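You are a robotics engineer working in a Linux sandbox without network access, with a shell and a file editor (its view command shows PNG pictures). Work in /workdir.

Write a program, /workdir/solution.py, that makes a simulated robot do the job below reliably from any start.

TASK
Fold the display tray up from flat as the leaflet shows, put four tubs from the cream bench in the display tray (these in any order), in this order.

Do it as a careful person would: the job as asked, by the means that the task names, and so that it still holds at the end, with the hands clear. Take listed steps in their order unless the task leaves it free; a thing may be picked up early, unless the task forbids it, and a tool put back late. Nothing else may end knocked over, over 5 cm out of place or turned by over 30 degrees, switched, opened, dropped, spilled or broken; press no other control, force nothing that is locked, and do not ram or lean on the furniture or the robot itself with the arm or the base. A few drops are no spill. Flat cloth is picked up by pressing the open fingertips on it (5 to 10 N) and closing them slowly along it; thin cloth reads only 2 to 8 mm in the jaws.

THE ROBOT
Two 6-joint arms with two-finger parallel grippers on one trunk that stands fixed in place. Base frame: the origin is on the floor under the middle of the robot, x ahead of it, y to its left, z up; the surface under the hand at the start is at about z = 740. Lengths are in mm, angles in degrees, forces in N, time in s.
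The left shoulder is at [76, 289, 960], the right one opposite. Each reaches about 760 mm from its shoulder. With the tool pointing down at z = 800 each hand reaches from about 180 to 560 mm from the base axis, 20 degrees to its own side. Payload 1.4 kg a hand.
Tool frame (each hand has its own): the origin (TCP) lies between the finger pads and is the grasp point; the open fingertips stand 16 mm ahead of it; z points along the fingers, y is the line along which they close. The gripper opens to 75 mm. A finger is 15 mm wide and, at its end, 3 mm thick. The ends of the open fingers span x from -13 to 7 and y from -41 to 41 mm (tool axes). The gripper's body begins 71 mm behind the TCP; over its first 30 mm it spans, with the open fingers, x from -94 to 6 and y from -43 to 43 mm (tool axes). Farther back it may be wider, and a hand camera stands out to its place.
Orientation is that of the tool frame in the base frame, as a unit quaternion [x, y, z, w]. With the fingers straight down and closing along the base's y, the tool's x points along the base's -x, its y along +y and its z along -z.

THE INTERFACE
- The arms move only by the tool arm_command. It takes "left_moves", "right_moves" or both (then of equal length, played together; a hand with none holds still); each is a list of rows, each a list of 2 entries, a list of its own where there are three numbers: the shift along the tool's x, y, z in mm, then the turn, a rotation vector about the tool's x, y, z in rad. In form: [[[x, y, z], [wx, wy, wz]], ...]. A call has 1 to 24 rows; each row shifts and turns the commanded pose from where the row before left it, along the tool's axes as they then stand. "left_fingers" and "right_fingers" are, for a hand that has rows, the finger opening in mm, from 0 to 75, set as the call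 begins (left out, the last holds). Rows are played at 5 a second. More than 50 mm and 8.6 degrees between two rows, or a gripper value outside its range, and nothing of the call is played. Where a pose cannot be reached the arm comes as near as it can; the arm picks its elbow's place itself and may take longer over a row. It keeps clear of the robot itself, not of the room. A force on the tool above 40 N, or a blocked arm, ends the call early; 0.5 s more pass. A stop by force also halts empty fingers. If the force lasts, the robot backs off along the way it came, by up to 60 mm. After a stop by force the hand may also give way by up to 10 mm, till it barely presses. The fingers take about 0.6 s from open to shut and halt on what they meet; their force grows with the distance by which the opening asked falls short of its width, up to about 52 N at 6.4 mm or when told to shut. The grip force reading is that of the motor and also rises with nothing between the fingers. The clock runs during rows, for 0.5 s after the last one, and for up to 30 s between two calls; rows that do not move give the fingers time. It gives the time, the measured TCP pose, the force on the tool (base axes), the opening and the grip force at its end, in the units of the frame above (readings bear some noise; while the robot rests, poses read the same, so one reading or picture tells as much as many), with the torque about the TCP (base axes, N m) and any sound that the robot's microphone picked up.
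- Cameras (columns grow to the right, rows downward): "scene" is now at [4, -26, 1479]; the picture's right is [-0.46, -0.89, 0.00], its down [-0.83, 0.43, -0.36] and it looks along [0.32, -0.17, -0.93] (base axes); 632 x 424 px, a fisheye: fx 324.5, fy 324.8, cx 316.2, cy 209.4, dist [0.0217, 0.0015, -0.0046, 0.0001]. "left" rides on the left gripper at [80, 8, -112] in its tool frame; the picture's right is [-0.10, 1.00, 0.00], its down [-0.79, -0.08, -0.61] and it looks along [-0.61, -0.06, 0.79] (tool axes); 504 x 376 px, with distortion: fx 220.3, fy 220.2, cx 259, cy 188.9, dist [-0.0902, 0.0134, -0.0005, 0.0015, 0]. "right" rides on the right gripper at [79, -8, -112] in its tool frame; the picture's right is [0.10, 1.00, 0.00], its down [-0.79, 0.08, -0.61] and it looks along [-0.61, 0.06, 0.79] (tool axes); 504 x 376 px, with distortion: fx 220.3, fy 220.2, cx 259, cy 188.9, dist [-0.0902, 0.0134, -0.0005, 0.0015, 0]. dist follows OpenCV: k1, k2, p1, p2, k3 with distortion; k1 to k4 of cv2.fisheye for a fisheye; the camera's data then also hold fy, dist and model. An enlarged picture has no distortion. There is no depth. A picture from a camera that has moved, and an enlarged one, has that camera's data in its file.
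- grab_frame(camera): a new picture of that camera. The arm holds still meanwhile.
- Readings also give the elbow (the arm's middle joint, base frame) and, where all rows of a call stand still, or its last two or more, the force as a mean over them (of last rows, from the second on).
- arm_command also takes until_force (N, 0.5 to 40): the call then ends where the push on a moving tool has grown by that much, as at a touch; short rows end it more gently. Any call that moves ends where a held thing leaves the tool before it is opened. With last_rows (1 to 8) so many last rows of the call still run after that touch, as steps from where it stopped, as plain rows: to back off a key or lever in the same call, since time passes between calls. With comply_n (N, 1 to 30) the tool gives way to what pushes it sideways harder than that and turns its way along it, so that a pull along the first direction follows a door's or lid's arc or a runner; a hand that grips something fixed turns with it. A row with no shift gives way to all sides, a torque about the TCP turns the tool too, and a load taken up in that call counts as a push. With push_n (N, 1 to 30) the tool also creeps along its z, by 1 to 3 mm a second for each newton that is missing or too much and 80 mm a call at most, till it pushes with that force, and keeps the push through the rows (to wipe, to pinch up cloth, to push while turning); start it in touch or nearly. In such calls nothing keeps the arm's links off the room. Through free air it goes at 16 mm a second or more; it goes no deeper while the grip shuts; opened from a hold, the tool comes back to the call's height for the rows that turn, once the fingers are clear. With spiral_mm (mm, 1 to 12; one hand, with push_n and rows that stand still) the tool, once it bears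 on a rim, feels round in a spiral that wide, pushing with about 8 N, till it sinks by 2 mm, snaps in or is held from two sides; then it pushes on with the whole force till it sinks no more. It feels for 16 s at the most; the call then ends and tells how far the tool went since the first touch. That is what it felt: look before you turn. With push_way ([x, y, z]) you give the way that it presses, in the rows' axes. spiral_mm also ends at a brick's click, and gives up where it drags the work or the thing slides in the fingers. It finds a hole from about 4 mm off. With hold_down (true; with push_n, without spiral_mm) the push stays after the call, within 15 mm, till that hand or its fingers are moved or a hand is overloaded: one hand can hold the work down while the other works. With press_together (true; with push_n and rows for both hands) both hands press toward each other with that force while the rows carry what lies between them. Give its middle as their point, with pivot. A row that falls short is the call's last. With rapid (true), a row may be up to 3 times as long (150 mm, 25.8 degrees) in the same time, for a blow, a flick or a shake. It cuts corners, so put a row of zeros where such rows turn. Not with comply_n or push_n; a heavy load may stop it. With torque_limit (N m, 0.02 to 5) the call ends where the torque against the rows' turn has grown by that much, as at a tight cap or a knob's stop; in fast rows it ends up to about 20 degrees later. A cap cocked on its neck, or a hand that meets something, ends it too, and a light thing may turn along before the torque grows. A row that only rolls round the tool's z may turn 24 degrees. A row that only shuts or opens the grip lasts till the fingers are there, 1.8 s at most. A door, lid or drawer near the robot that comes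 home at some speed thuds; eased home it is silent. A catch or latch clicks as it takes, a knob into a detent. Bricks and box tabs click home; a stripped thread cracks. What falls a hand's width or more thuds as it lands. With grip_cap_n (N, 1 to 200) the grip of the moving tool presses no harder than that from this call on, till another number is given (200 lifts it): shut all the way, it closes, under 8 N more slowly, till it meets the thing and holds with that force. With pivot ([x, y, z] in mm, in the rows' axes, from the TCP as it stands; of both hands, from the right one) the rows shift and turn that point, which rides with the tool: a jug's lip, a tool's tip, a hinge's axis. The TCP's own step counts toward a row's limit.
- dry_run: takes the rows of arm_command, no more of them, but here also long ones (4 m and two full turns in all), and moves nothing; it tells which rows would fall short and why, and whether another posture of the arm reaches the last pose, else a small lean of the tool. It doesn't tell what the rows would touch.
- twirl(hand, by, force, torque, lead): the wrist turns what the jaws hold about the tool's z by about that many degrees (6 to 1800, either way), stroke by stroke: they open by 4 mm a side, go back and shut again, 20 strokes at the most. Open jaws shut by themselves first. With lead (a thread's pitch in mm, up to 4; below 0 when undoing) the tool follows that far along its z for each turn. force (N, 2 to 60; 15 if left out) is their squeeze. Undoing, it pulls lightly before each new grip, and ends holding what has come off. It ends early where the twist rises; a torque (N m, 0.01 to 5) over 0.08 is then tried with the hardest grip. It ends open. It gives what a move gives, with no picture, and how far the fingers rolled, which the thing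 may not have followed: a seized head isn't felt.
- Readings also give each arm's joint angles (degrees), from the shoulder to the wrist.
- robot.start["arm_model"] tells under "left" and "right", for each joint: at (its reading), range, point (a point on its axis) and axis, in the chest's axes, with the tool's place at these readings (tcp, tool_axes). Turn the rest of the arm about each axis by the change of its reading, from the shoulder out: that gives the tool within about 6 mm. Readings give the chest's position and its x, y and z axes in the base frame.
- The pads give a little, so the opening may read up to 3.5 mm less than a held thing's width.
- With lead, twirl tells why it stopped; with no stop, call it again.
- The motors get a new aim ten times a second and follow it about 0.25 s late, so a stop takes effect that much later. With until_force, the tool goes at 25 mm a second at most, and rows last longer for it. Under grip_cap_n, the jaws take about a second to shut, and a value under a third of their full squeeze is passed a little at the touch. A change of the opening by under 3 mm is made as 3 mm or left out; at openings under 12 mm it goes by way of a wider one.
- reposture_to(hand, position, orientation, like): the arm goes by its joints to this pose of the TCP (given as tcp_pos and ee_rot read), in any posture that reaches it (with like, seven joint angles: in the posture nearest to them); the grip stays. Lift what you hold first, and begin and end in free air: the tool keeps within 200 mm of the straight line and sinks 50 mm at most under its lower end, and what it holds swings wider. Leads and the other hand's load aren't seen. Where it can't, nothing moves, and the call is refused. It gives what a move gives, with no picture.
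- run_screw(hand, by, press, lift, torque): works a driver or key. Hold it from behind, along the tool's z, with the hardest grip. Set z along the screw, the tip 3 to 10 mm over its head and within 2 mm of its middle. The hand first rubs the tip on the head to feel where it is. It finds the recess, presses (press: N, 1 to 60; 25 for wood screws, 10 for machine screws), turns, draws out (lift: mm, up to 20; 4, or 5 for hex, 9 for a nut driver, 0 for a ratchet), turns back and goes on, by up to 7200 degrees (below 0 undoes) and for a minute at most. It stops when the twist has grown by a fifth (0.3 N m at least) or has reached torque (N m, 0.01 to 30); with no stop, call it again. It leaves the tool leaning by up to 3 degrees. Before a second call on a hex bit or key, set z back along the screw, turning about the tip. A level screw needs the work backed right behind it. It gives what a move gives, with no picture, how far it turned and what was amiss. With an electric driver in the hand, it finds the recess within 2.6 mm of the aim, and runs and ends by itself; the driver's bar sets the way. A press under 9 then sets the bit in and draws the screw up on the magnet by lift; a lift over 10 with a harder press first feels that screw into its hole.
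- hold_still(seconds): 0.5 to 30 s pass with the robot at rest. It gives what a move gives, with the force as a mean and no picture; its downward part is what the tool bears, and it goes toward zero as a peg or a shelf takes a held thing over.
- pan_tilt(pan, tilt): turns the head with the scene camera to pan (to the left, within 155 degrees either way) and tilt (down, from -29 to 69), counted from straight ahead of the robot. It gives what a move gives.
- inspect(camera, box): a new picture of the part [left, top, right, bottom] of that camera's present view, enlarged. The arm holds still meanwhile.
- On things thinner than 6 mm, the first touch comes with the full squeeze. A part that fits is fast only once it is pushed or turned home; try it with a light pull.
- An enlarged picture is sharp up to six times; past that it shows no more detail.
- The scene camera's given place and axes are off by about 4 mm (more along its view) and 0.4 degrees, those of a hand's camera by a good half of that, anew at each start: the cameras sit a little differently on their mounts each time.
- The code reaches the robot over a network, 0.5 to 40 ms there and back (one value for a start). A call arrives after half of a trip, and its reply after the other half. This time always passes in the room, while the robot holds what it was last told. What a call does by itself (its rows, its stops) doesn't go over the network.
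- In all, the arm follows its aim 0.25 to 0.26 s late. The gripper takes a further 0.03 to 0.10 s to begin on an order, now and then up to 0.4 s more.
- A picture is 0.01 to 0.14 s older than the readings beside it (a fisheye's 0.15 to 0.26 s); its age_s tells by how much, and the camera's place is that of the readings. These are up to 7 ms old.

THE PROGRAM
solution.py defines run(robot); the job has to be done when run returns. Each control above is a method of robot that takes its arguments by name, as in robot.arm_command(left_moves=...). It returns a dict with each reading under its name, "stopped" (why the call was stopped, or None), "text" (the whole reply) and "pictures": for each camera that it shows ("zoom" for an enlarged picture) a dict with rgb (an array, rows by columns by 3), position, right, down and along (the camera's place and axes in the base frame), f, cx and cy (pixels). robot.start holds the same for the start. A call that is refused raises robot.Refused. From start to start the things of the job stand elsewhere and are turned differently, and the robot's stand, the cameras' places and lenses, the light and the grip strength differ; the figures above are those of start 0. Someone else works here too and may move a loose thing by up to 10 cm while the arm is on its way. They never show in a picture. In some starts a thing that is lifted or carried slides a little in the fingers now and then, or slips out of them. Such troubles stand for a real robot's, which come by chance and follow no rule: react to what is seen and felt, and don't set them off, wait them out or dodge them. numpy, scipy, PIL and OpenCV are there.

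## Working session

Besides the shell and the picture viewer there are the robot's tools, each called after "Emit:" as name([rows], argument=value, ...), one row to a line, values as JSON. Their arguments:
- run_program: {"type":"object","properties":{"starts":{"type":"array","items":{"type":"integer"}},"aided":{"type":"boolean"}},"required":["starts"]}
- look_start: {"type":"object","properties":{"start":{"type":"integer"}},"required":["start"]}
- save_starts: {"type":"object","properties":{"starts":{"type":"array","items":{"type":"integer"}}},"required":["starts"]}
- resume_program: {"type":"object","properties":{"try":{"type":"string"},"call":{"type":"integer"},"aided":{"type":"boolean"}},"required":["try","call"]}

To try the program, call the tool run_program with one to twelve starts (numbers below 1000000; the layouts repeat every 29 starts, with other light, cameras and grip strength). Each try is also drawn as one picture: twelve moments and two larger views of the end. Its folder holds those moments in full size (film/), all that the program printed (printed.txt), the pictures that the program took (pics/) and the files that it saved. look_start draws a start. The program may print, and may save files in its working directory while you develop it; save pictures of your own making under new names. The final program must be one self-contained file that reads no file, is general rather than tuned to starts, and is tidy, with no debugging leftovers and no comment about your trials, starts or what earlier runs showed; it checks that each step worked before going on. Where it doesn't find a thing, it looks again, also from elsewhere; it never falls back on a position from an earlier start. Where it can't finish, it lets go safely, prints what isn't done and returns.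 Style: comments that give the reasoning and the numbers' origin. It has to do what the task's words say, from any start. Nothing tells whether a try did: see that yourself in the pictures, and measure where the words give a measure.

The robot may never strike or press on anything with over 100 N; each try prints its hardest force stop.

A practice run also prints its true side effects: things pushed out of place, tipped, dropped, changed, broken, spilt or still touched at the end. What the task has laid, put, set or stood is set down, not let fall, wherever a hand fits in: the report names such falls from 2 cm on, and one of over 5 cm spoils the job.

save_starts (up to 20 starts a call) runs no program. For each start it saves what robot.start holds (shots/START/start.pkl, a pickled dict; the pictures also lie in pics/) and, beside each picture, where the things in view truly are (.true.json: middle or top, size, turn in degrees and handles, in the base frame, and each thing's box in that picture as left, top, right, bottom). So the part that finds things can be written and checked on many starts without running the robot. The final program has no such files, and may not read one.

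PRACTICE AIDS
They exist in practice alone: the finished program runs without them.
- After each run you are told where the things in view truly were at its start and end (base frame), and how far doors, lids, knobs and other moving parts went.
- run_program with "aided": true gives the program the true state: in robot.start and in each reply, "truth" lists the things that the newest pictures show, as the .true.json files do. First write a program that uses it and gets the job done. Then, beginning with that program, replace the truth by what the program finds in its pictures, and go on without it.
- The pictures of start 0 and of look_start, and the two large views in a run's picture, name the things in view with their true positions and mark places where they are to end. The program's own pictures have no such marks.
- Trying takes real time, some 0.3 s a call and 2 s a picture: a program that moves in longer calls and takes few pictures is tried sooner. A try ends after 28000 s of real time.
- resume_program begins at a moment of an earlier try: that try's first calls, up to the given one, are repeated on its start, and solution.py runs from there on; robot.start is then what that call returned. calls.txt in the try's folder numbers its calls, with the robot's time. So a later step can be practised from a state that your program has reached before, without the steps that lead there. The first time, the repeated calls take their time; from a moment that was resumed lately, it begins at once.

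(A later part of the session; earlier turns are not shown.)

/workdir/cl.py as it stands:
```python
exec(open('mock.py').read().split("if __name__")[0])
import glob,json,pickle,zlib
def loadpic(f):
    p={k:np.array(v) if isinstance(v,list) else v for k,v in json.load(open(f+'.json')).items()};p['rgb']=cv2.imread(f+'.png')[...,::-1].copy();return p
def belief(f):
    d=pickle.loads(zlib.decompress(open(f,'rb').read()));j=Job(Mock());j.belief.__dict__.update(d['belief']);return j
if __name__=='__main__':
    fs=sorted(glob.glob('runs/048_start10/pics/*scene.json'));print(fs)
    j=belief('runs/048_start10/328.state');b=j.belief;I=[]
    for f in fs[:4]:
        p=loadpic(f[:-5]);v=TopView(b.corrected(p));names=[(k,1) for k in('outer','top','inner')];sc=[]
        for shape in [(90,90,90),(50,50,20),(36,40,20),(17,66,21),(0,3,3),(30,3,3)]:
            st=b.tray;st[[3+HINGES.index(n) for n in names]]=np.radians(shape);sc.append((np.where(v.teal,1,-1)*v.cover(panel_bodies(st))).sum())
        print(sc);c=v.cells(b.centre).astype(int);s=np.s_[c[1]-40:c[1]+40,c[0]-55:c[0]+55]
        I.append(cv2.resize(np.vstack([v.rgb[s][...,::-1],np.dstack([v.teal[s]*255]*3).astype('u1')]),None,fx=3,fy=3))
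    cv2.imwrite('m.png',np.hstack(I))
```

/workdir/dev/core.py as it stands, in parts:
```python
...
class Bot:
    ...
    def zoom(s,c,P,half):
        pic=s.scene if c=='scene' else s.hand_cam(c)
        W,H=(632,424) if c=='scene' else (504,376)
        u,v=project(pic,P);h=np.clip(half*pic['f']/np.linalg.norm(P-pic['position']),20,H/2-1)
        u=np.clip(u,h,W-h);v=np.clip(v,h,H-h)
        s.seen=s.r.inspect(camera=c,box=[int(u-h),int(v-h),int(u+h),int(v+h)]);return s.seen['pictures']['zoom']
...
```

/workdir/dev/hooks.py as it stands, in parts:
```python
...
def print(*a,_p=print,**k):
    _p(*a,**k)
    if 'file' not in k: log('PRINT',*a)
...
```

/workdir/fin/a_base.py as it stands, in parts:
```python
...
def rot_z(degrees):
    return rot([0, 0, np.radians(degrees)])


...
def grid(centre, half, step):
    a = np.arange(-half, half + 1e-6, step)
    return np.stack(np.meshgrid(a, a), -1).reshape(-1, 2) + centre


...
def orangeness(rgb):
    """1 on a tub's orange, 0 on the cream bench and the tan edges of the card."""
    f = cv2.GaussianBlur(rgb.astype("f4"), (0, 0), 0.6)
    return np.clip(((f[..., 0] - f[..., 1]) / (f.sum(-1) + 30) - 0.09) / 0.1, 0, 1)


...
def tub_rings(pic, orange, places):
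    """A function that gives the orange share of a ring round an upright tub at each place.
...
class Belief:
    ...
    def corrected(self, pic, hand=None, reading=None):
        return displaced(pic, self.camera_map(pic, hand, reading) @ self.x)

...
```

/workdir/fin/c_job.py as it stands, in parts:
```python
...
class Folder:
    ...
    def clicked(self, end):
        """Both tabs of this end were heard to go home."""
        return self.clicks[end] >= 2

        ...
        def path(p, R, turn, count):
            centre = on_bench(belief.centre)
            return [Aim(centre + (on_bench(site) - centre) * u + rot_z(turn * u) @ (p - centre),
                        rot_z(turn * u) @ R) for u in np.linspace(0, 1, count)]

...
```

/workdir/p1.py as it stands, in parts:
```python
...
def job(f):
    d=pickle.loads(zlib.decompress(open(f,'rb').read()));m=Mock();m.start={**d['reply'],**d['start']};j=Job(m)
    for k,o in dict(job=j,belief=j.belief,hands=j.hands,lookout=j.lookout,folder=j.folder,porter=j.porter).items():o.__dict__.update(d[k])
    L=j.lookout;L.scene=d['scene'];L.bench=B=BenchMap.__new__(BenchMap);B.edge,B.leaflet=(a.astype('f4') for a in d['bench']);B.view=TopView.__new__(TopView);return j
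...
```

```bash
cd /workdir && sed -n 300,372p runs/057_start11/log.txt | cut -c1-260; sed -n 340,392p runs/057_start11/calls.txt | cut -c1-200; cat dev/hooks.py
```

```text
 311   482 unpin       r [7.1 1.6 7.8] L [26  0] e [-2.8  1.6 -0.3] F [ 0  2 -3] w 0.0 45.4
 312   483 unpin       r [17.9  2.4 99.5] L [26  0] e [-2.   2.4 -0.6] F [ 0  1 -2] w 0.0 45.3
   see scene True q 0.75 m 5 [426.8  -0.7] -89.9 [87 84 88 87 85 86 89 90 90 90 90 90] | T (423,2,741|-89) lfe=90 lwt=86 rfe=90 row=89 rwt=87
   found [454.1 365.2] [ 465.1 -355.7] [342.1 364.9] [ 360.6 -357.5] filled 0 | T  (361,-358,780) (333,366,780) (466,-355,780) (445,367,780)
STEP 316 t 487 real 766 stand_in_tray site [425.   0.]
 317   490 approach    r [355.8  39.8 118. ] L [-1  5] e [ 0.4  0.4 -1.1] F [-1 -4 -1] w 75.0 0.0
   tubs right [ 465.1 -355.7] -> [ 466.6 -361.4] | T  (361,-358,780) (333,366,780) (466,-355,780) (445,367,780)
 320   492 pick        r [362.1  38.9  50.2] L [-1  4] e [ 1.2 -1.8  0.2] F [0 1 2] w 75.0 0.0
 321   496 pick        r [362.1  41.   48.7] L [-1  5] e [ 1.1  0.2 -1.3] F [0 0 2] w 46.5 16.2
 322   499 transfer    r [ 34.1  41.9 113.8] L [0 6] e [-2.1  4.  -1. ] F [ 4 -6 -1] w 46.4 17.0
 323   500 put_down    r [37.1 35.8 60. ] L [-1  5] e [ 0.7 -1.8 -3.7] F [ 1 -1  0] w 46.4 16.7
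 324   502 put_down    r [37.5 35.8 50.6] L [-1  4] e [-0.2 -0.9  2.8] F [-2  4 12] w 46.5 17.0
 325   503 put_down    r [37.7 36.5 45.4] L [-1  5] e [-0.1 -0.3 -2.4] F [ 4 -6  0] w 59.7 0.1
 326   504 put_down    r [ 35.5  41.6 117.7] L [-1  6] e [-0.7  3.8 -1.4] F [ 5 -6 -1] w 59.7 0.1
   see scene True q 0.74 m 1 [426.8  -0.5] -90.0 [87 84 88 87 85 86 89 90 90 90 90 90] | T (423,2,741|-89) lfe=90 lwt=86 rfe=90 row=89 rwt=87
   found [454.2 365.2] [342.1 365. ] [ 360.5 -357.6] filled 1 | T  (361,-358,780) (333,366,780) (457,-34,783) (445,367,780)
STEP 330 t 508 real 794 stand_in_tray site [425.   0.]
 331   510 approach    r [357.5 -69.1 117. ] L [-3 18] e [-0.2 -7.5 -2.8] F [1 0 2] w 74.7 0.1
   tubs right [ 360.5 -357.6] -> [ 357.1 -361.9] | T  (361,-358,780) (333,366,780) (457,-34,783) (445,367,780)
 334   512 pick        r [361.4 -68.9  49.2] L [-3 19] e [-0.8 -4.1 -1.7] F [0 1 2] w 74.7 0.1
 335   516 pick        r [361.4 -64.3  49. ] L [-4 20] e [-0.9  0.3 -2. ] F [ 0 -3  0] w 46.5 16.3
 336   520 transfer    r [-44.6  42.9 148.4] L [16 13] e [-4.1  3.1  1.3] F [ 4 -5 -2] w 46.5 15.8
 337   522 put_down    r [-38.9  36.7  61.6] L [15 12] e [ 1.3 -2.7 -2.3] F [-1  0  1] w 46.5 16.0
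 338   523 put_down    r [-38.6  35.4  51.8] L [15 12] e [-1.2 -0.6  5.1] F [-1  1 15] w 46.5 15.8
 339   525 put_down    r [-37.3  33.9  51.7] L [15 12] e [ 0.1 -2.1  5. ] F [-4  4  0] w 59.7 0.0
 340   526 put_down    r [-43.7  42.6 118.4] L [16 13] e [-3.3  2.9 -1.7] F [-1  0 -4] w 59.7 0.0
   see scene True q 0.74 m 1 [426.9  -0.5] -89.9 [87 84 88 87 85 86 89 90 90 90 90 90] | T (423,2,741|-89) lfe=90 lwt=86 rfe=90 row=89 rwt=87
   found [454.2 365.2] [342.1 364.9] filled 2 | T  (459,39,783) (333,366,780) (457,-34,783) (445,367,780)
STEP 344 t 531 real 824 stand_in_tray site [425.   0.]
 345   534 approach    l [366.   28.4 119.2] L [0 0] e [0.2 0.7 0.1] F [-1 -5 -1] w 75.0 0.2
   tubs left [454.2 365.2] -> [454.9 363.2] | T  (459,39,783) (333,366,780) (457,-34,783) (445,367,780)
 348   536 pick        l [362.4  27.3  50.7] L [0 0] e [-1.3 -1.   0.8] F [1 0 2] w 75.0 0.1
 349   539 pick        l [362.4  29.   48.9] L [0 0] e [-1.2  0.6 -1.1] F [0 3 1] w 46.5 16.4
 350   542 transfer    l [ 33.7 -34.1 114.4] L [0 0] e [-2.2  1.6 -0.5] F [ 4 -5  0] w 46.5 16.6
 351   544 put_down    l [ 33.6 -36.2  63.1] L [ 0 -1] e [-2.4 -0.4 -0.6] F [1 0 1] w 46.5 16.6
 352   545 put_down    l [ 34.9 -33.8  47.6] L [0 0] e [-1.7  0.7 -1. ] F [0 0 2] w 46.5 16.6
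 353   546 put_down    l [ 34.6 -33.3  47.1] L [-1  1] e [-2.1  1.1 -1.5] F [0 1 1] w 59.7 0.1
 354   548 put_down    l [ 35.6 -32.8 117.4] L [0 0] e [-0.4  2.7 -1.8] F [-1  1 -3] w 59.7 0.0
   see scene True q 0.74 m 1 [426.9  -0.4] -89.9 [87 84 88 87 85 86 89 90 90 91 90 90] | T (423,2,741|-89) lfe=90 low=89 lwt=86 rfe=90 row=89 rwt=87
   found [341.9 365. ] filled 2 | T  (459,39,783) (333,366,780) (457,-34,783) (389,38,783)
   found [341.9 365. ] filled 2 | T  (459,39,783) (333,366,780) (457,-34,783) (389,38,783)
   found [341.9 365. ] filled 2 | T  (459,39,783) (333,366,780) (457,-34,783) (389,38,783)
STEP 366 t 562 real 861 stand_in_tray site [425.   0.]
 367   564 approach    l [362.6 -87.9 119.3] L [0 0] e [-2.9 -3.1  0.5] F [0 1 0] w 74.7 0.0
   tubs left [341.9 365. ] -> [342.5 363.5] | T  (459,39,783) (333,366,780) (457,-34,783) (389,38,783)
 370   566 pick        l [362.1 -87.   49.6] L [0 0] e [-1.9 -2.8 -0.2] F [1 0 2] w 74.7 0.0
 371   569 pick        l [362.2 -83.4  47.8] L [0 0] e [-1.8  0.6 -2.2] F [2 3 3] w 46.5 16.9
 372   573 transfer    l [ 31.5 -35.9 113.9] L [1 0] e [-4.2  0.   0. ] F [ 3 -5 -1] w 46.5 16.9
 373   574 put_down    l [ 31.8 -36.7  63.4] L [0 0] e [-4.  -0.6  0.6] F [ 0 -1  2] w 46.5 16.7
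 374   575 put_down    l [ 33.8 -36.6  50. ] L [0 0] e [-2.8 -1.7  2.6] F [ 4 -4  8] w 46.5 16.9
 375   576 put_down    l [ 34.  -34.9  46.6] L [0 0] e [-2.7 -0.2 -0.8] F [ 2 -2  1] w 60.4 0.0
 376   578 put_down    l [ 34.3 -33.5 119.4] L [0 0] e [-1.6  2.3  0.3] F [ 0  0 -3] w 60.4 0.1
   see scene True q 0.76 m 9 [441.4  -5. ] -89.3 [87 84 87 87 85 86 89 90 90 91 90 90] | T (438,-2,741|-89) lfe=90 row=89 rwt=87
   found filled 3 | T  (466,35,783) (397,34,783) (465,-38,783) (413,-35,767 T90)
   found filled 3 | T  (466,35,783) (397,34,783) (465,-38,783) (413,-35,767 T90)
   found filled 3 | T  (466,35,783) (397,34,783) (465,-38,783) (413,-35,767 T90)
STEP 390 t 594 real 899 stand_in_tray site [425.   0.]
PRINT stand_in_tray was interrupted: no other tub is seen standing on the bench
reposture left [ 0.2 -0.6  0.3] None
reposture right [0.  0.  0.1] None
   see scene True q 0.76 m 2 [441.5  -5. ] -89.3 [87 84 87 87 85 86 89 90 90 91 90 90] | T (438,-2,741|-89) lfe=90 rwt=87
   found filled 3 | T  (466,35,783) (397,34,783) (465,-38,783) (413,-35,767 T90)
   found filled 3 | T  (466,35,783) (397,34,783) (465,-38,783) (413,-35,767 T90)
   found filled 3 | T  (466,35,783) (397,34,783) (465,-38,783) (413,-35,767 T90)
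STEP 406 t 611 real 920 stand_in_tray site [425.   0.]
PRINT stand_in_tray was interrupted: no other tub is seen standing on the bench
reposture left [ 0.  -1.  -0.3] None
reposture right [-0.1  0.  -0.2] None
   see scene True q 0.76 m 1 [441.4  -5.1] -89.3 [87 84 87 87 85 86 89 90 90 90 90 90] | T (438,-2,741|-89) lfe=90 rwt=87
   found filled 3 | T  (466,35,783) (397,34,783) (465,-38,783) (413,-35,767 T90)
   found filled 3 | T  (466,35,783) (397,34,783) (465,-38,783) (413,-35,767 T90)
   found filled 3 | T  (466,35,783) (397,34,783) (465,-38,783) (413,-35,767 T90)
STEP 422 t 629 real 939 stand_in_tray site [425.   0.]
340 526.4 s arm_command
341 531.0 s arm_command
342 531.0 s grab_frame
343 531.1 s inspect
344 531.2 s inspect
345 533.5 s arm_command
346 534.2 s arm_command
347 534.2 s grab_frame
348 535.8 s arm_command
349 538.8 s arm_command
350 542.5 s arm_command
351 543.9 s arm_command
352 545.0 s arm_command
353 546.2 s arm_command
354 547.5 s arm_command
355 551.1 s arm_command
356 551.1 s grab_frame
357 551.2 s inspect
358 551.3 s inspect
359 552.9 s arm_command
360 554.2 s pan_tilt
361 555.2 s hold_still
362 555.3 s grab_frame
363 559.1 s arm_command
364 560.7 s pan_tilt
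365 561.7 s hold_still
366 561.8 s grab_frame
367 563.8 s arm_command
368 564.5 s arm_command
369 564.6 s grab_frame
370 566.1 s arm_command
371 569.1 s arm_command
372 572.9 s arm_command
373 574.2 s arm_command
374 575.4 s arm_command
375 576.3 s arm_command
376 577.6 s arm_command
377 581.2 s arm_command
378 582.5 s pan_tilt
379 583.5 s hold_still
380 583.6 s grab_frame
381 583.6 s inspect
382 583.8 s inspect
383 585.4 s arm_command
384 586.7 s pan_tilt
385 587.7 s hold_still
386 587.8 s grab_frame
387 591.6 s arm_command
388 593.2 s pan_tilt
389 594.2 s hold_still
390 594.2 s grab_frame
391 595.0 s reposture_to
392 595.8 s reposture_to


# ======== development hooks
import sys as _sys,pickle as _pk,time as _time,base64 as _b64,zlib as _zl
np.set_printoptions(precision=1,suppress=True,linewidth=200)
_LOG=open('log.txt','w')
def log(*a): print(*a,file=_LOG,flush=True)
def print(*a,_p=print,**k):
    _p(*a,**k)
    if 'file' not in k: log('PRINT',*a)
class Count:
    def __init__(s,r,n=0):s.r=r;s.start=r.start;s.n=n;s.Refused=r.Refused;s.truth=[];s.t=0
    def __getattr__(s,k):
        f=getattr(s.r,k)
        def g(**kw):
            s.n+=1;r=f(**kw);s.t=r.get('t',s.t)
            if r.get('pictures'):s.truth=r.get('truth',[])
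            if k=='reposture_to':log('reposture',kw['hand'],np.array(r[kw['hand']+'_tcp_pos'])-kw['position'],r['stopped'])
            return r
        return g
def _caller():
    f=_sys._getframe(2)
    while f.f_code.co_name in('play','move','swing','grip','_play','from_hand','insist','shut'):f=f.f_back
    return f.f_code.co_name
def _truth(tubs=False):
    T=JOB.hands.robot.truth;t=[t for t in T if t['name']=='display tray']
    s=' '.join('%s=%.0f'%(''.join(w[0] for w in t['name'][13:].split()),t['now']) for t in sorted(T,key=lambda t:t['name']) if abs(t.get('now',0))>1.6)
    if t:s='(%.0f,%.0f,%.0f|%.0f%s) '%(*t[0]['centre'],wrap(t[0]['yaw'],180),' tilt %s'%t[0]['tilt'] if t[0]['tilt'] else '')+s
    if tubs:s+=' tubs '+' '.join('(%.0f,%.0f,%.0f%s)'%(*t['centre'],' T%s'%t['tilt'] if t['tilt'] else '') for t in T if t['name']=='tub')
    return s
_IMS=[]
def _snap(tag,cam='scene',P=None,half=130):
    L=JOB.lookout;b=JOB.belief
    if P is None:P=on_bench(b.centre,30)
    pic=L.close_up(P,half) if cam=='scene' else L.picture(cam)
    im=cv2.resize(pic['rgb'],(300,300),interpolation=cv2.INTER_AREA)[...,::-1].copy();cv2.putText(im,tag,(4,16),0,.5,(0,0,255),2);_IMS.append(im)
    k=(len(_IMS)-1)//20;I=_IMS[20*k:];I=I+[I[0]*0]*(-len(I)%5)
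    cv2.imwrite('mont%d.png'%k,np.vstack([np.hstack(I[i:i+5]) for i in range(0,len(I),5)]))
    log('   SNAP',len(_IMS)-1,tag,_truth())
QUIET={'park','calibrate','tray_from','tubs_from','angle_of'}
_count=Counter()
def _play(self,paths,*a,_old=Hands.play,**kw):
    name=_caller();_count[name]+=1
    try:_old(self,paths,*a,**kw)
    except Interrupted as e:
        log('!!',name,e,[l for l in self.reply['text'].split('\n') if 'reach' in l or 'left the' in l]);_line(self,paths,name);_snap('!!'+name);raise
    if name not in QUIET:_line(self,paths,name)
    if name in TRACE:
        h=list(paths)[0];S=Side.facing(self.belief,h);_snap(name,P=S.point(60,0,30),half=110)
def _line(self,paths,name):
    for h in paths:
        S=Side.facing(self.belief,h);A=S.axes;p,R=self.reading(h);z=A.T@self.pose(h)[1][:,2]
        heard=[l for l in self.reply['text'].split('\n') if l.startswith('heard')]
        log('%4d %5.0f %-11s'%(self.robot.n,self.robot.t,name),h[0],S.place_of(self.pose(h)),'L',np.degrees(np.arcsin([-z[0],z[1]])).round().astype(int),'e',A.T@(p-self.meant[h][0]),'F',(A.T@self.reply[h+'_ft_force']).round().astype(int),'w',self.opening(h),self.reply[h+'_grip_force'],*heard)
Hands.play=_play
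def _see(self,pic,hand=None,*a,_old=Belief.see_tray,**k):
    self.quality=(0,0);r=_old(self,pic,hand,*a,**k)
    log('   see',hand or 'scene',bool(r),'q %.2f m %.0f'%self.quality,self.centre,'%.1f'%wrap(self.yaw,180),np.degrees(self.tray[3:]).round().astype(int) if self.tray[3:].max()>.01 else '','| T',_truth());return r
Belief.see_tray=_see
def _tips(self,*a,_old=Belief.see_fingertips):
    r=_old(self,*a)
    if not r:log('   no tips',a[1])
    return r
Belief.see_fingertips=_tips
def _angle(self,name,*a,_old=Lookout.angle_of):
    r=_old(self,name,*a);log('   angle',name,r and round(r),'| T',_truth());return r
Lookout.angle_of=_angle
def _tubs(self,hand,around,_old=Lookout.tubs_from):
    r=_old(self,hand,around);log('   tubs',hand,around,'->',*r,'| T',_truth(True).split('tubs')[1]);return r
Lookout.tubs_from=_tubs
def _locate(self,complete,_old=Lookout.locate_tubs):
    _old(self,complete);log('   found',*self.tubs,'filled',len(self.filled),'| T',_truth(True).split('tubs')[1])
Lookout.locate_tubs=_locate
def _parts(j):return dict(job=j,belief=j.belief,hands=j.hands,lookout=j.lookout,folder=j.folder,porter=j.porter)
def _save(j,name):
    skip=('robot','belief','hands','lookout','folder','porter','arms','bench','scene','reply')
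    d={k:{a:v for a,v in o.__dict__.items() if a not in skip} for k,o in _parts(j).items()}
    d['reply']={k:v for k,v in j.hands.reply.items() if k not in('pictures','truth')};d['start']=j.hands.robot.model
    d['scene']={**j.lookout.scene,'rgb':np.zeros(j.lookout.scene['rgb'].shape,'u1')};B=j.lookout.bench;d['bench']=(B.edge.round().astype('i2'),B.leaflet.round().astype('i2'));d['n']=j.hands.robot.n
    open('%d.state'%d['n'],'wb').write(_zl.compress(_pk.dumps(d)))
def _next(self,_old=Job.next_step):
    _save(self,'');r=_old(self)
    log('STEP',self.hands.robot.n,'t %.0f'%self.hands.robot.t,'real %.0f'%(_time.time()-_T0),r[0] and r[0].__name__,*r[1:],'site',self.site)
    if r[0] and r[0].__name__==STOP or sum(self.tries.values())>=STEPS:raise SystemExit
    return r
Job.next_step=_next
def _init(self,robot,_old=Job.__init__):
    global JOB;JOB=self
    if not BLOB:robot.model={k:robot.start[k] for k in('arm_model','chest position')};return _old(self,robot)
    d=min((_pk.loads(_zl.decompress(_b64.b64decode(b))) for b in BLOB),key=lambda d:abs(d['reply']['t']-robot.start.get('t',0))+norm(np.subtract(d['reply']['left_joint angles'],robot.start.get('left_joint angles',0))));robot.model=d['start'];robot.start={**d['reply'],**d['start']};robot.n=d['n'];_old(self,robot)
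    for k,o in _parts(self).items():o.__dict__.update(d[k])
    L=self.lookout;L.scene=d['scene'];L.bench=B=BenchMap.__new__(BenchMap);B.edge,B.leaflet=(a.astype('f4') for a in d['bench']);B.view=TopView.__new__(TopView)
    self.tries.clear();self.folder.ends_begun=set(self.folder.ends_begun)
Job.__init__=_init
_run=run
def run(robot):
    global _T0;_T0=_time.time();robot=Count(robot)
    try:
        if 'experiment' in globals():experiment(Job(robot))
        else:_run(robot)
    except SystemExit:pass
    log('END t %.0f real %.0f'%(robot.t,_time.time()-_T0))
```

View /workdir/runs/057_start11/film.png

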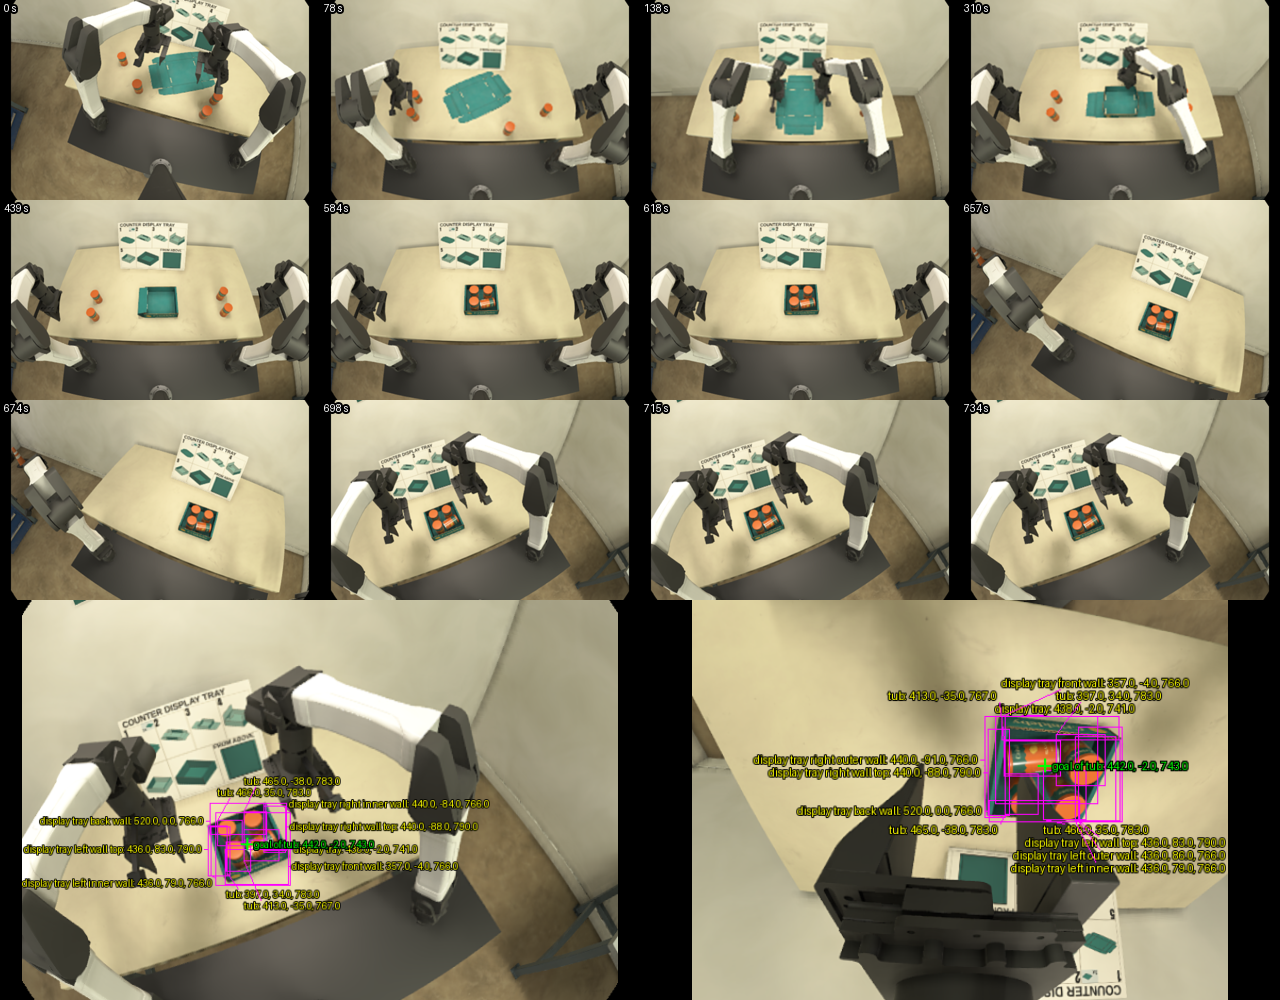

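```bash
cd /workdir && ls runs/057_start11/pics | tail -60 | tr '\n' ' '; cat p1.py
```

```text
468_scene.json 468_scene.png 469_zoom.json 469_zoom.png 470_zoom.json 470_zoom.png 474_scene.json 474_scene.png 478_scene.json 478_scene.png 484_scene.json 484_scene.png 485_zoom.json 485_zoom.png 486_zoom.json 486_zoom.png 490_scene.json 490_scene.png 494_scene.json 494_scene.png 500_scene.json 500_scene.png 501_zoom.json 501_zoom.png 502_zoom.json 502_zoom.png 506_scene.json 506_scene.png 510_scene.json 510_scene.png 516_scene.json 516_scene.png 517_zoom.json 517_zoom.png 518_zoom.json 518_zoom.png 522_scene.json 522_scene.png 526_scene.json 526_scene.png 532_scene.json 532_scene.png 533_zoom.json 533_zoom.png 534_zoom.json 534_zoom.png 538_scene.json 538_scene.png 542_scene.json 542_scene.png 548_scene.json 548_scene.png 549_zoom.json 549_zoom.png 550_zoom.json 550_zoom.png 554_scene.json 554_scene.png 558_scene.json 558_scene.png exec(open('cl.py').read().split("if __name__=='__main__':\n    fs")[0])
def job(f):
    d=pickle.loads(zlib.decompress(open(f,'rb').read()));m=Mock();m.start={**d['reply'],**d['start']};j=Job(m)
    for k,o in dict(job=j,belief=j.belief,hands=j.hands,lookout=j.lookout,folder=j.folder,porter=j.porter).items():o.__dict__.update(d[k])
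    L=j.lookout;L.scene=d['scene'];L.bench=B=BenchMap.__new__(BenchMap);B.edge,B.leaflet=(a.astype('f4') for a in d['bench']);B.view=TopView.__new__(TopView);return j
if __name__=='__main__':
  for f in('051_start1/321','051_start4/349'):
    j=job(f'runs/{f}.state');L=j.lookout;P=j.porter;tub=min(L.tubs,key=lambda p:norm(p-j.belief.centre));O=[o for o in L.tubs if o is not tub];print(tub,O)
    for goal in L.free:
        h='right' if tub[1]<0 else 'left';o=[]
        for lean in range(0,41,10):
            a=P.grasp_at(h,tub,lean,O);b=P.grasp_at(h,goal,lean,O)
            if a and b:
                R=P.route(tub,goal,a[1],b[1],O,UP*66);o.append(round(min(j.hands.arms[h].slack(*j.hands.command_for(h,x)) for x in R)))
            else:o.append((bool(a),bool(b)))
        print(goal,o)
```

```bash
cd /workdir && python3 -c "
import cv2,numpy as np
I=[cv2.resize(cv2.imread('runs/057_start11/pics/%s_zoom.png'%n),(480,480)) for n in ('344','358','382')]
cv2.imwrite('t.png',np.hstack(I));print(cv2.imread('runs/057_start11/pics/358_zoom.png').shape)"; cat runs/057_start11/pics/358_zoom.json; head -c 1500 cl.py
```

```text
exec(open('mock.py').read().split("if __name__")[0])
import glob,json,pickle,zlib
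def loadpic(f):
    p={k:np.array(v) if isinstance(v,list) else v for k,v in json.load(open(f+'.json')).items()};p['rgb']=cv2.imread(f+'.png')[...,::-1].copy();return p
def belief(f):
    d=pickle.loads(zlib.decompress(open(f,'rb').read()));j=Job(Mock());j.belief.__dict__.update(d['belief']);return j
if __name__=='__main__':
    fs=sorted(glob.glob('runs/048_start10/pics/*scene.json'));print(fs)
    j=belief('runs/048_start10/328.state');b=j.belief;I=[]
    for f in fs[:4]:
        p=loadpic(f[:-5]);v=TopView(b.corrected(p));names=[(k,1) for k in('outer','top','inner')];sc=[]
        for shape in [(90,90,90),(50,50,20),(36,40,20),(17,66,21),(0,3,3),(30,3,3)]:
            st=b.tray;st[[3+HINGES.index(n) for n in names]]=np.radians(shape);sc.append((np.where(v.teal,1,-1)*v.cover(panel_bodies(st))).sum())
        print(sc);c=v.cells(b.centre).astype(int);s=np.s_[c[1]-40:c[1]+40,c[0]-55:c[0]+55]
        I.append(cv2.resize(np.vstack([v.rgb[s][...,::-1],np.dstack([v.teal[s]*255]*3).astype('u1')]),None,fx=3,fy=3))
    cv2.imwrite('m.png',np.hstack(I))[ WARN:0@0.012] global loadsave.cpp:275 findDecoder imread_('runs/057_start11/pics/344_zoom.png'): can't open/read file: check file path/integrity
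Traceback (most recent call last):
  File "<string>", line 3, in <module>
    I=[cv2.resize(cv2.imread('runs/057_start11/pics/%s_zoom.png'%n),(480,480)) for n in ('344','358','382')]
       ~~~~~~~~~~^^^^^^^^^^^^^^^^^^^^^^^^^^^^^^^^^^^^^^^^^^^^^^^^^^^^^^^^^^^^^
cv2.error: OpenCV(4.12.0) /io/opencv/modules/imgproc/src/resize.cpp:4208: error: (-215:Assertion failed) !ssize.empty() in function 'resize'

cat: runs/057_start11/pics/358_zoom.json: No such file or directory
```

View /workdir/t.png

```text
The path /workdir/t.png does not exist. Please provide a valid path.
```

```bash
cd /workdir && ls runs/057_start11/pics | wc -l; ls runs/057_start11/pics | head -12 | tr '\n' ' '; for s in 0 2 5 9 24; do ls runs/057_start$s/pics | grep zoom.png | tail -8 | tr '\n' ' '; echo; done; python3 -c "
import cv2,numpy as np,glob
F=['runs/057_start11/pics/470_zoom.png']+[sorted(glob.glob('runs/057_start%d/pics/*zoom.png'%s))[-1] for s in (0,2,5,9,24)]
I=[cv2.resize(cv2.imread(f),(420,420)) for f in F]
cv2.imwrite('t.png',np.vstack([np.hstack(I[:3]),np.hstack(I[3:])]))"
```

```text
254
000_left.json 000_left.png 000_right.json 000_right.png 000_scene.json 000_scene.png 005_scene.json 005_scene.png 006_zoom.json 006_zoom.png 012_right.json 012_right.png 303_zoom.png 304_zoom.png 319_zoom.png 320_zoom.png 333_zoom.png 334_zoom.png 347_zoom.png 348_zoom.png 
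381_zoom.png 382_zoom.png 395_zoom.png 396_zoom.png 409_zoom.png 410_zoom.png 423_zoom.png 424_zoom.png 
390_zoom.png 391_zoom.png 404_zoom.png 405_zoom.png 418_zoom.png 419_zoom.png 432_zoom.png 433_zoom.png 
380_zoom.png 381_zoom.png 395_zoom.png 396_zoom.png 409_zoom.png 410_zoom.png 423_zoom.png 424_zoom.png 
374_zoom.png 375_zoom.png 388_zoom.png 389_zoom.png 402_zoom.png 403_zoom.png 416_zoom.png 417_zoom.png 
```

View /workdir/t.png

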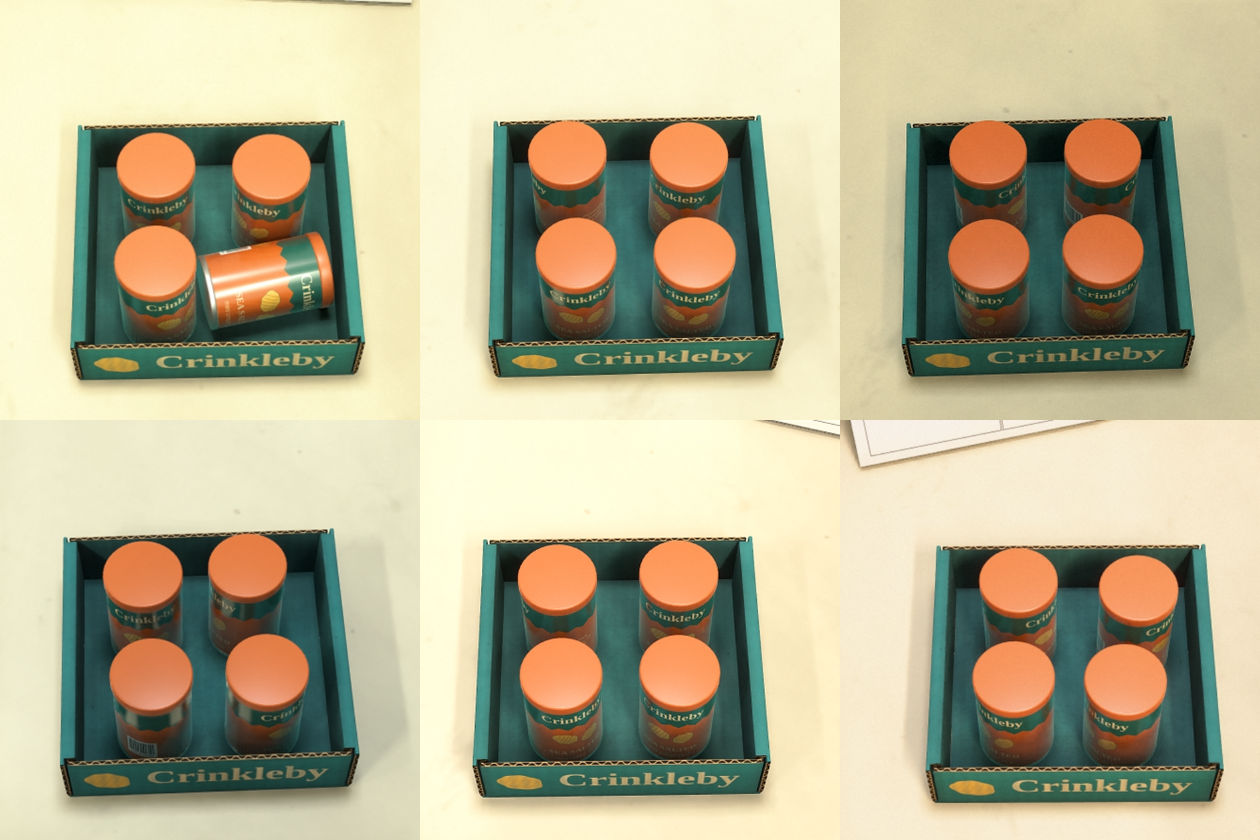

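```bash
cd /workdir && grep -h '^!!' runs/*/log.txt | awk '{print $2, $3,$4,$5,$6,$7,$8}' | sort | uniq -c | sort -rn | head -30; echo; grep -c ' transfer\| carry ' runs/*/log.txt | awk -F: '{s+=$2} END {print s}'; grep -l "slid\|slip" runs/*/printed.txt | head; cat > l1.py <<'E'
exec(open('p1.py').read().split("if __name__")[0])
import os
for d in sorted(glob.glob('runs/05[1-7]_start*')):
    st=sorted(glob.glob(d+'/*.state'),key=lambda f:int(os.path.basename(f)[:-6]))
    if not st:continue
    try:j=job(st[-1])
    except Exception as e:continue
    if not(j.folder.clicked(1) and j.folder.clicked(-1)):continue
    f=sorted(glob.glob(d+'/pics/*zoom.json'))[-1][:-5];b=j.belief;pic=b.corrected(loadpic(f))
    slots=b.centre+grid((0,0),36,72)@rot_z(b.yaw)[:2,:2].T
    ring=tub_rings(pic,orangeness(pic['rgb']),slots)
    F=pic['rgb'].astype('f4');raw=(F[...,0]-F[...,1])/(F.sum(-1)+30);r2=tub_rings(pic,raw,slots)
    print(d,sum(ring(r,83,np.arange(110,251,20)) for r in(6,14)).round(2),(r2(14,83,np.arange(110,251,20))*100).round(),(r2(14,83,np.arange(-70,71,20))*100).round())
E
python3 l1.py
```

```text
     22 None ['right hand out of reach, approached
      6 fold_ear a pose is out of reach
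      5 fold_ear stopped in row 11 (right hand):
      4 None ["right hand out of reach, approached
      3 sweep_down stopped in row 2 (left hand):
      2 drag stopped in row 9 (right hand):
      2 None ['left hand out of reach, approached
      1 tuck stopped in row 1 (right hand):
      1 sweep_down stopped in row 2 (right hand):
      1 stopped in row 6 (right hand): the
      1 stopped in row 5 (right hand): the
      1 stopped in row 4 (right hand): the
      1 stopped in row 3 (right hand): the
      1 stopped in row 2 (left hand): the
      1 stopped in row 10 (right hand): the
      1 roll_over stopped in row 3 (right hand):
      1 roll_hooked_end stopped in row 2 (left hand):
      1 over_fold stopped in row 11 (right hand):
      1 lift_edge stopped in row 8 (left hand):
      1 lift_edge stopped in row 7 (left hand):
      1 lift_edge stopped in row 6 (left hand):
      1 fold_ear stopped in row 3 (right hand):
      1 back_off stopped in row 1 (right hand):
      1 back_off a pose is out of reach
      1 None ["left hand out of reach, approached

102Traceback (most recent call last):
  File "/workdir/l1.py", line 1, in <module>
    exec(open('p1.py').read().split("if __name__")[0])
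    ~~~~^^^^^^^^^^^^^^^^^^^^^^^^^^^^^^^^^^^^^^^^^^^^^^
  File "<string>", line 1
    exec(open('cl.py').read().split("
                                    ^
SyntaxError: unterminated string literal (detected at line 1)
```

```bash
cd /workdir && python3 - <<'E'
s=open('p1.py').read();s=s[:s.index("\nif __name__=='__main__':\n  for f in")]+'\n'
open('p1.py','w').write(s)
s=open('l1.py').read().replace('''.split("if __name__")[0])''',')');open('l1.py','w').write(s)
E
python3 l1.py
```

```text
runs/051_start1 [2.  2.  1.7 1.8] [19. 19. 17. 18.] [20. 20. 20. 20.]
runs/051_start4 [2.  1.9 2.  2. ] [19. 19. 22. 22.] [23. 22. 23. 23.]
runs/055_start2 [0. 0. 0. 0.] [-18. -18. -19. -20.] [-20. -19. -20. -19.]
runs/056_start2 [0. 0. 0. 0.] [-18. -17. -19. -21.] [-19. -19. -20. -19.]
runs/057_start0 [1.8 1.9 1.5 1.7] [18. 18. 16. 17.] [19. 20. 19. 20.]
runs/057_start11 [1.9 1.8 1.2 1.5] [18. 18.  9. 16.] [16. 19. 15. 18.]
runs/057_start2 [2. 2. 2. 2.] [24. 24. 22. 22.] [26. 25. 25. 25.]
runs/057_start24 [1.9 1.9 1.5 1.5] [18. 18. 16. 16.] [15. 20. 18. 19.]
runs/057_start5 [2.  2.  1.9 1.9] [21. 21. 18. 19.] [23. 23. 22. 22.]
runs/057_start9 [1.8 1.8 1.4 1.5] [18. 18. 15. 16.] [19. 20. 19. 19.]
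```

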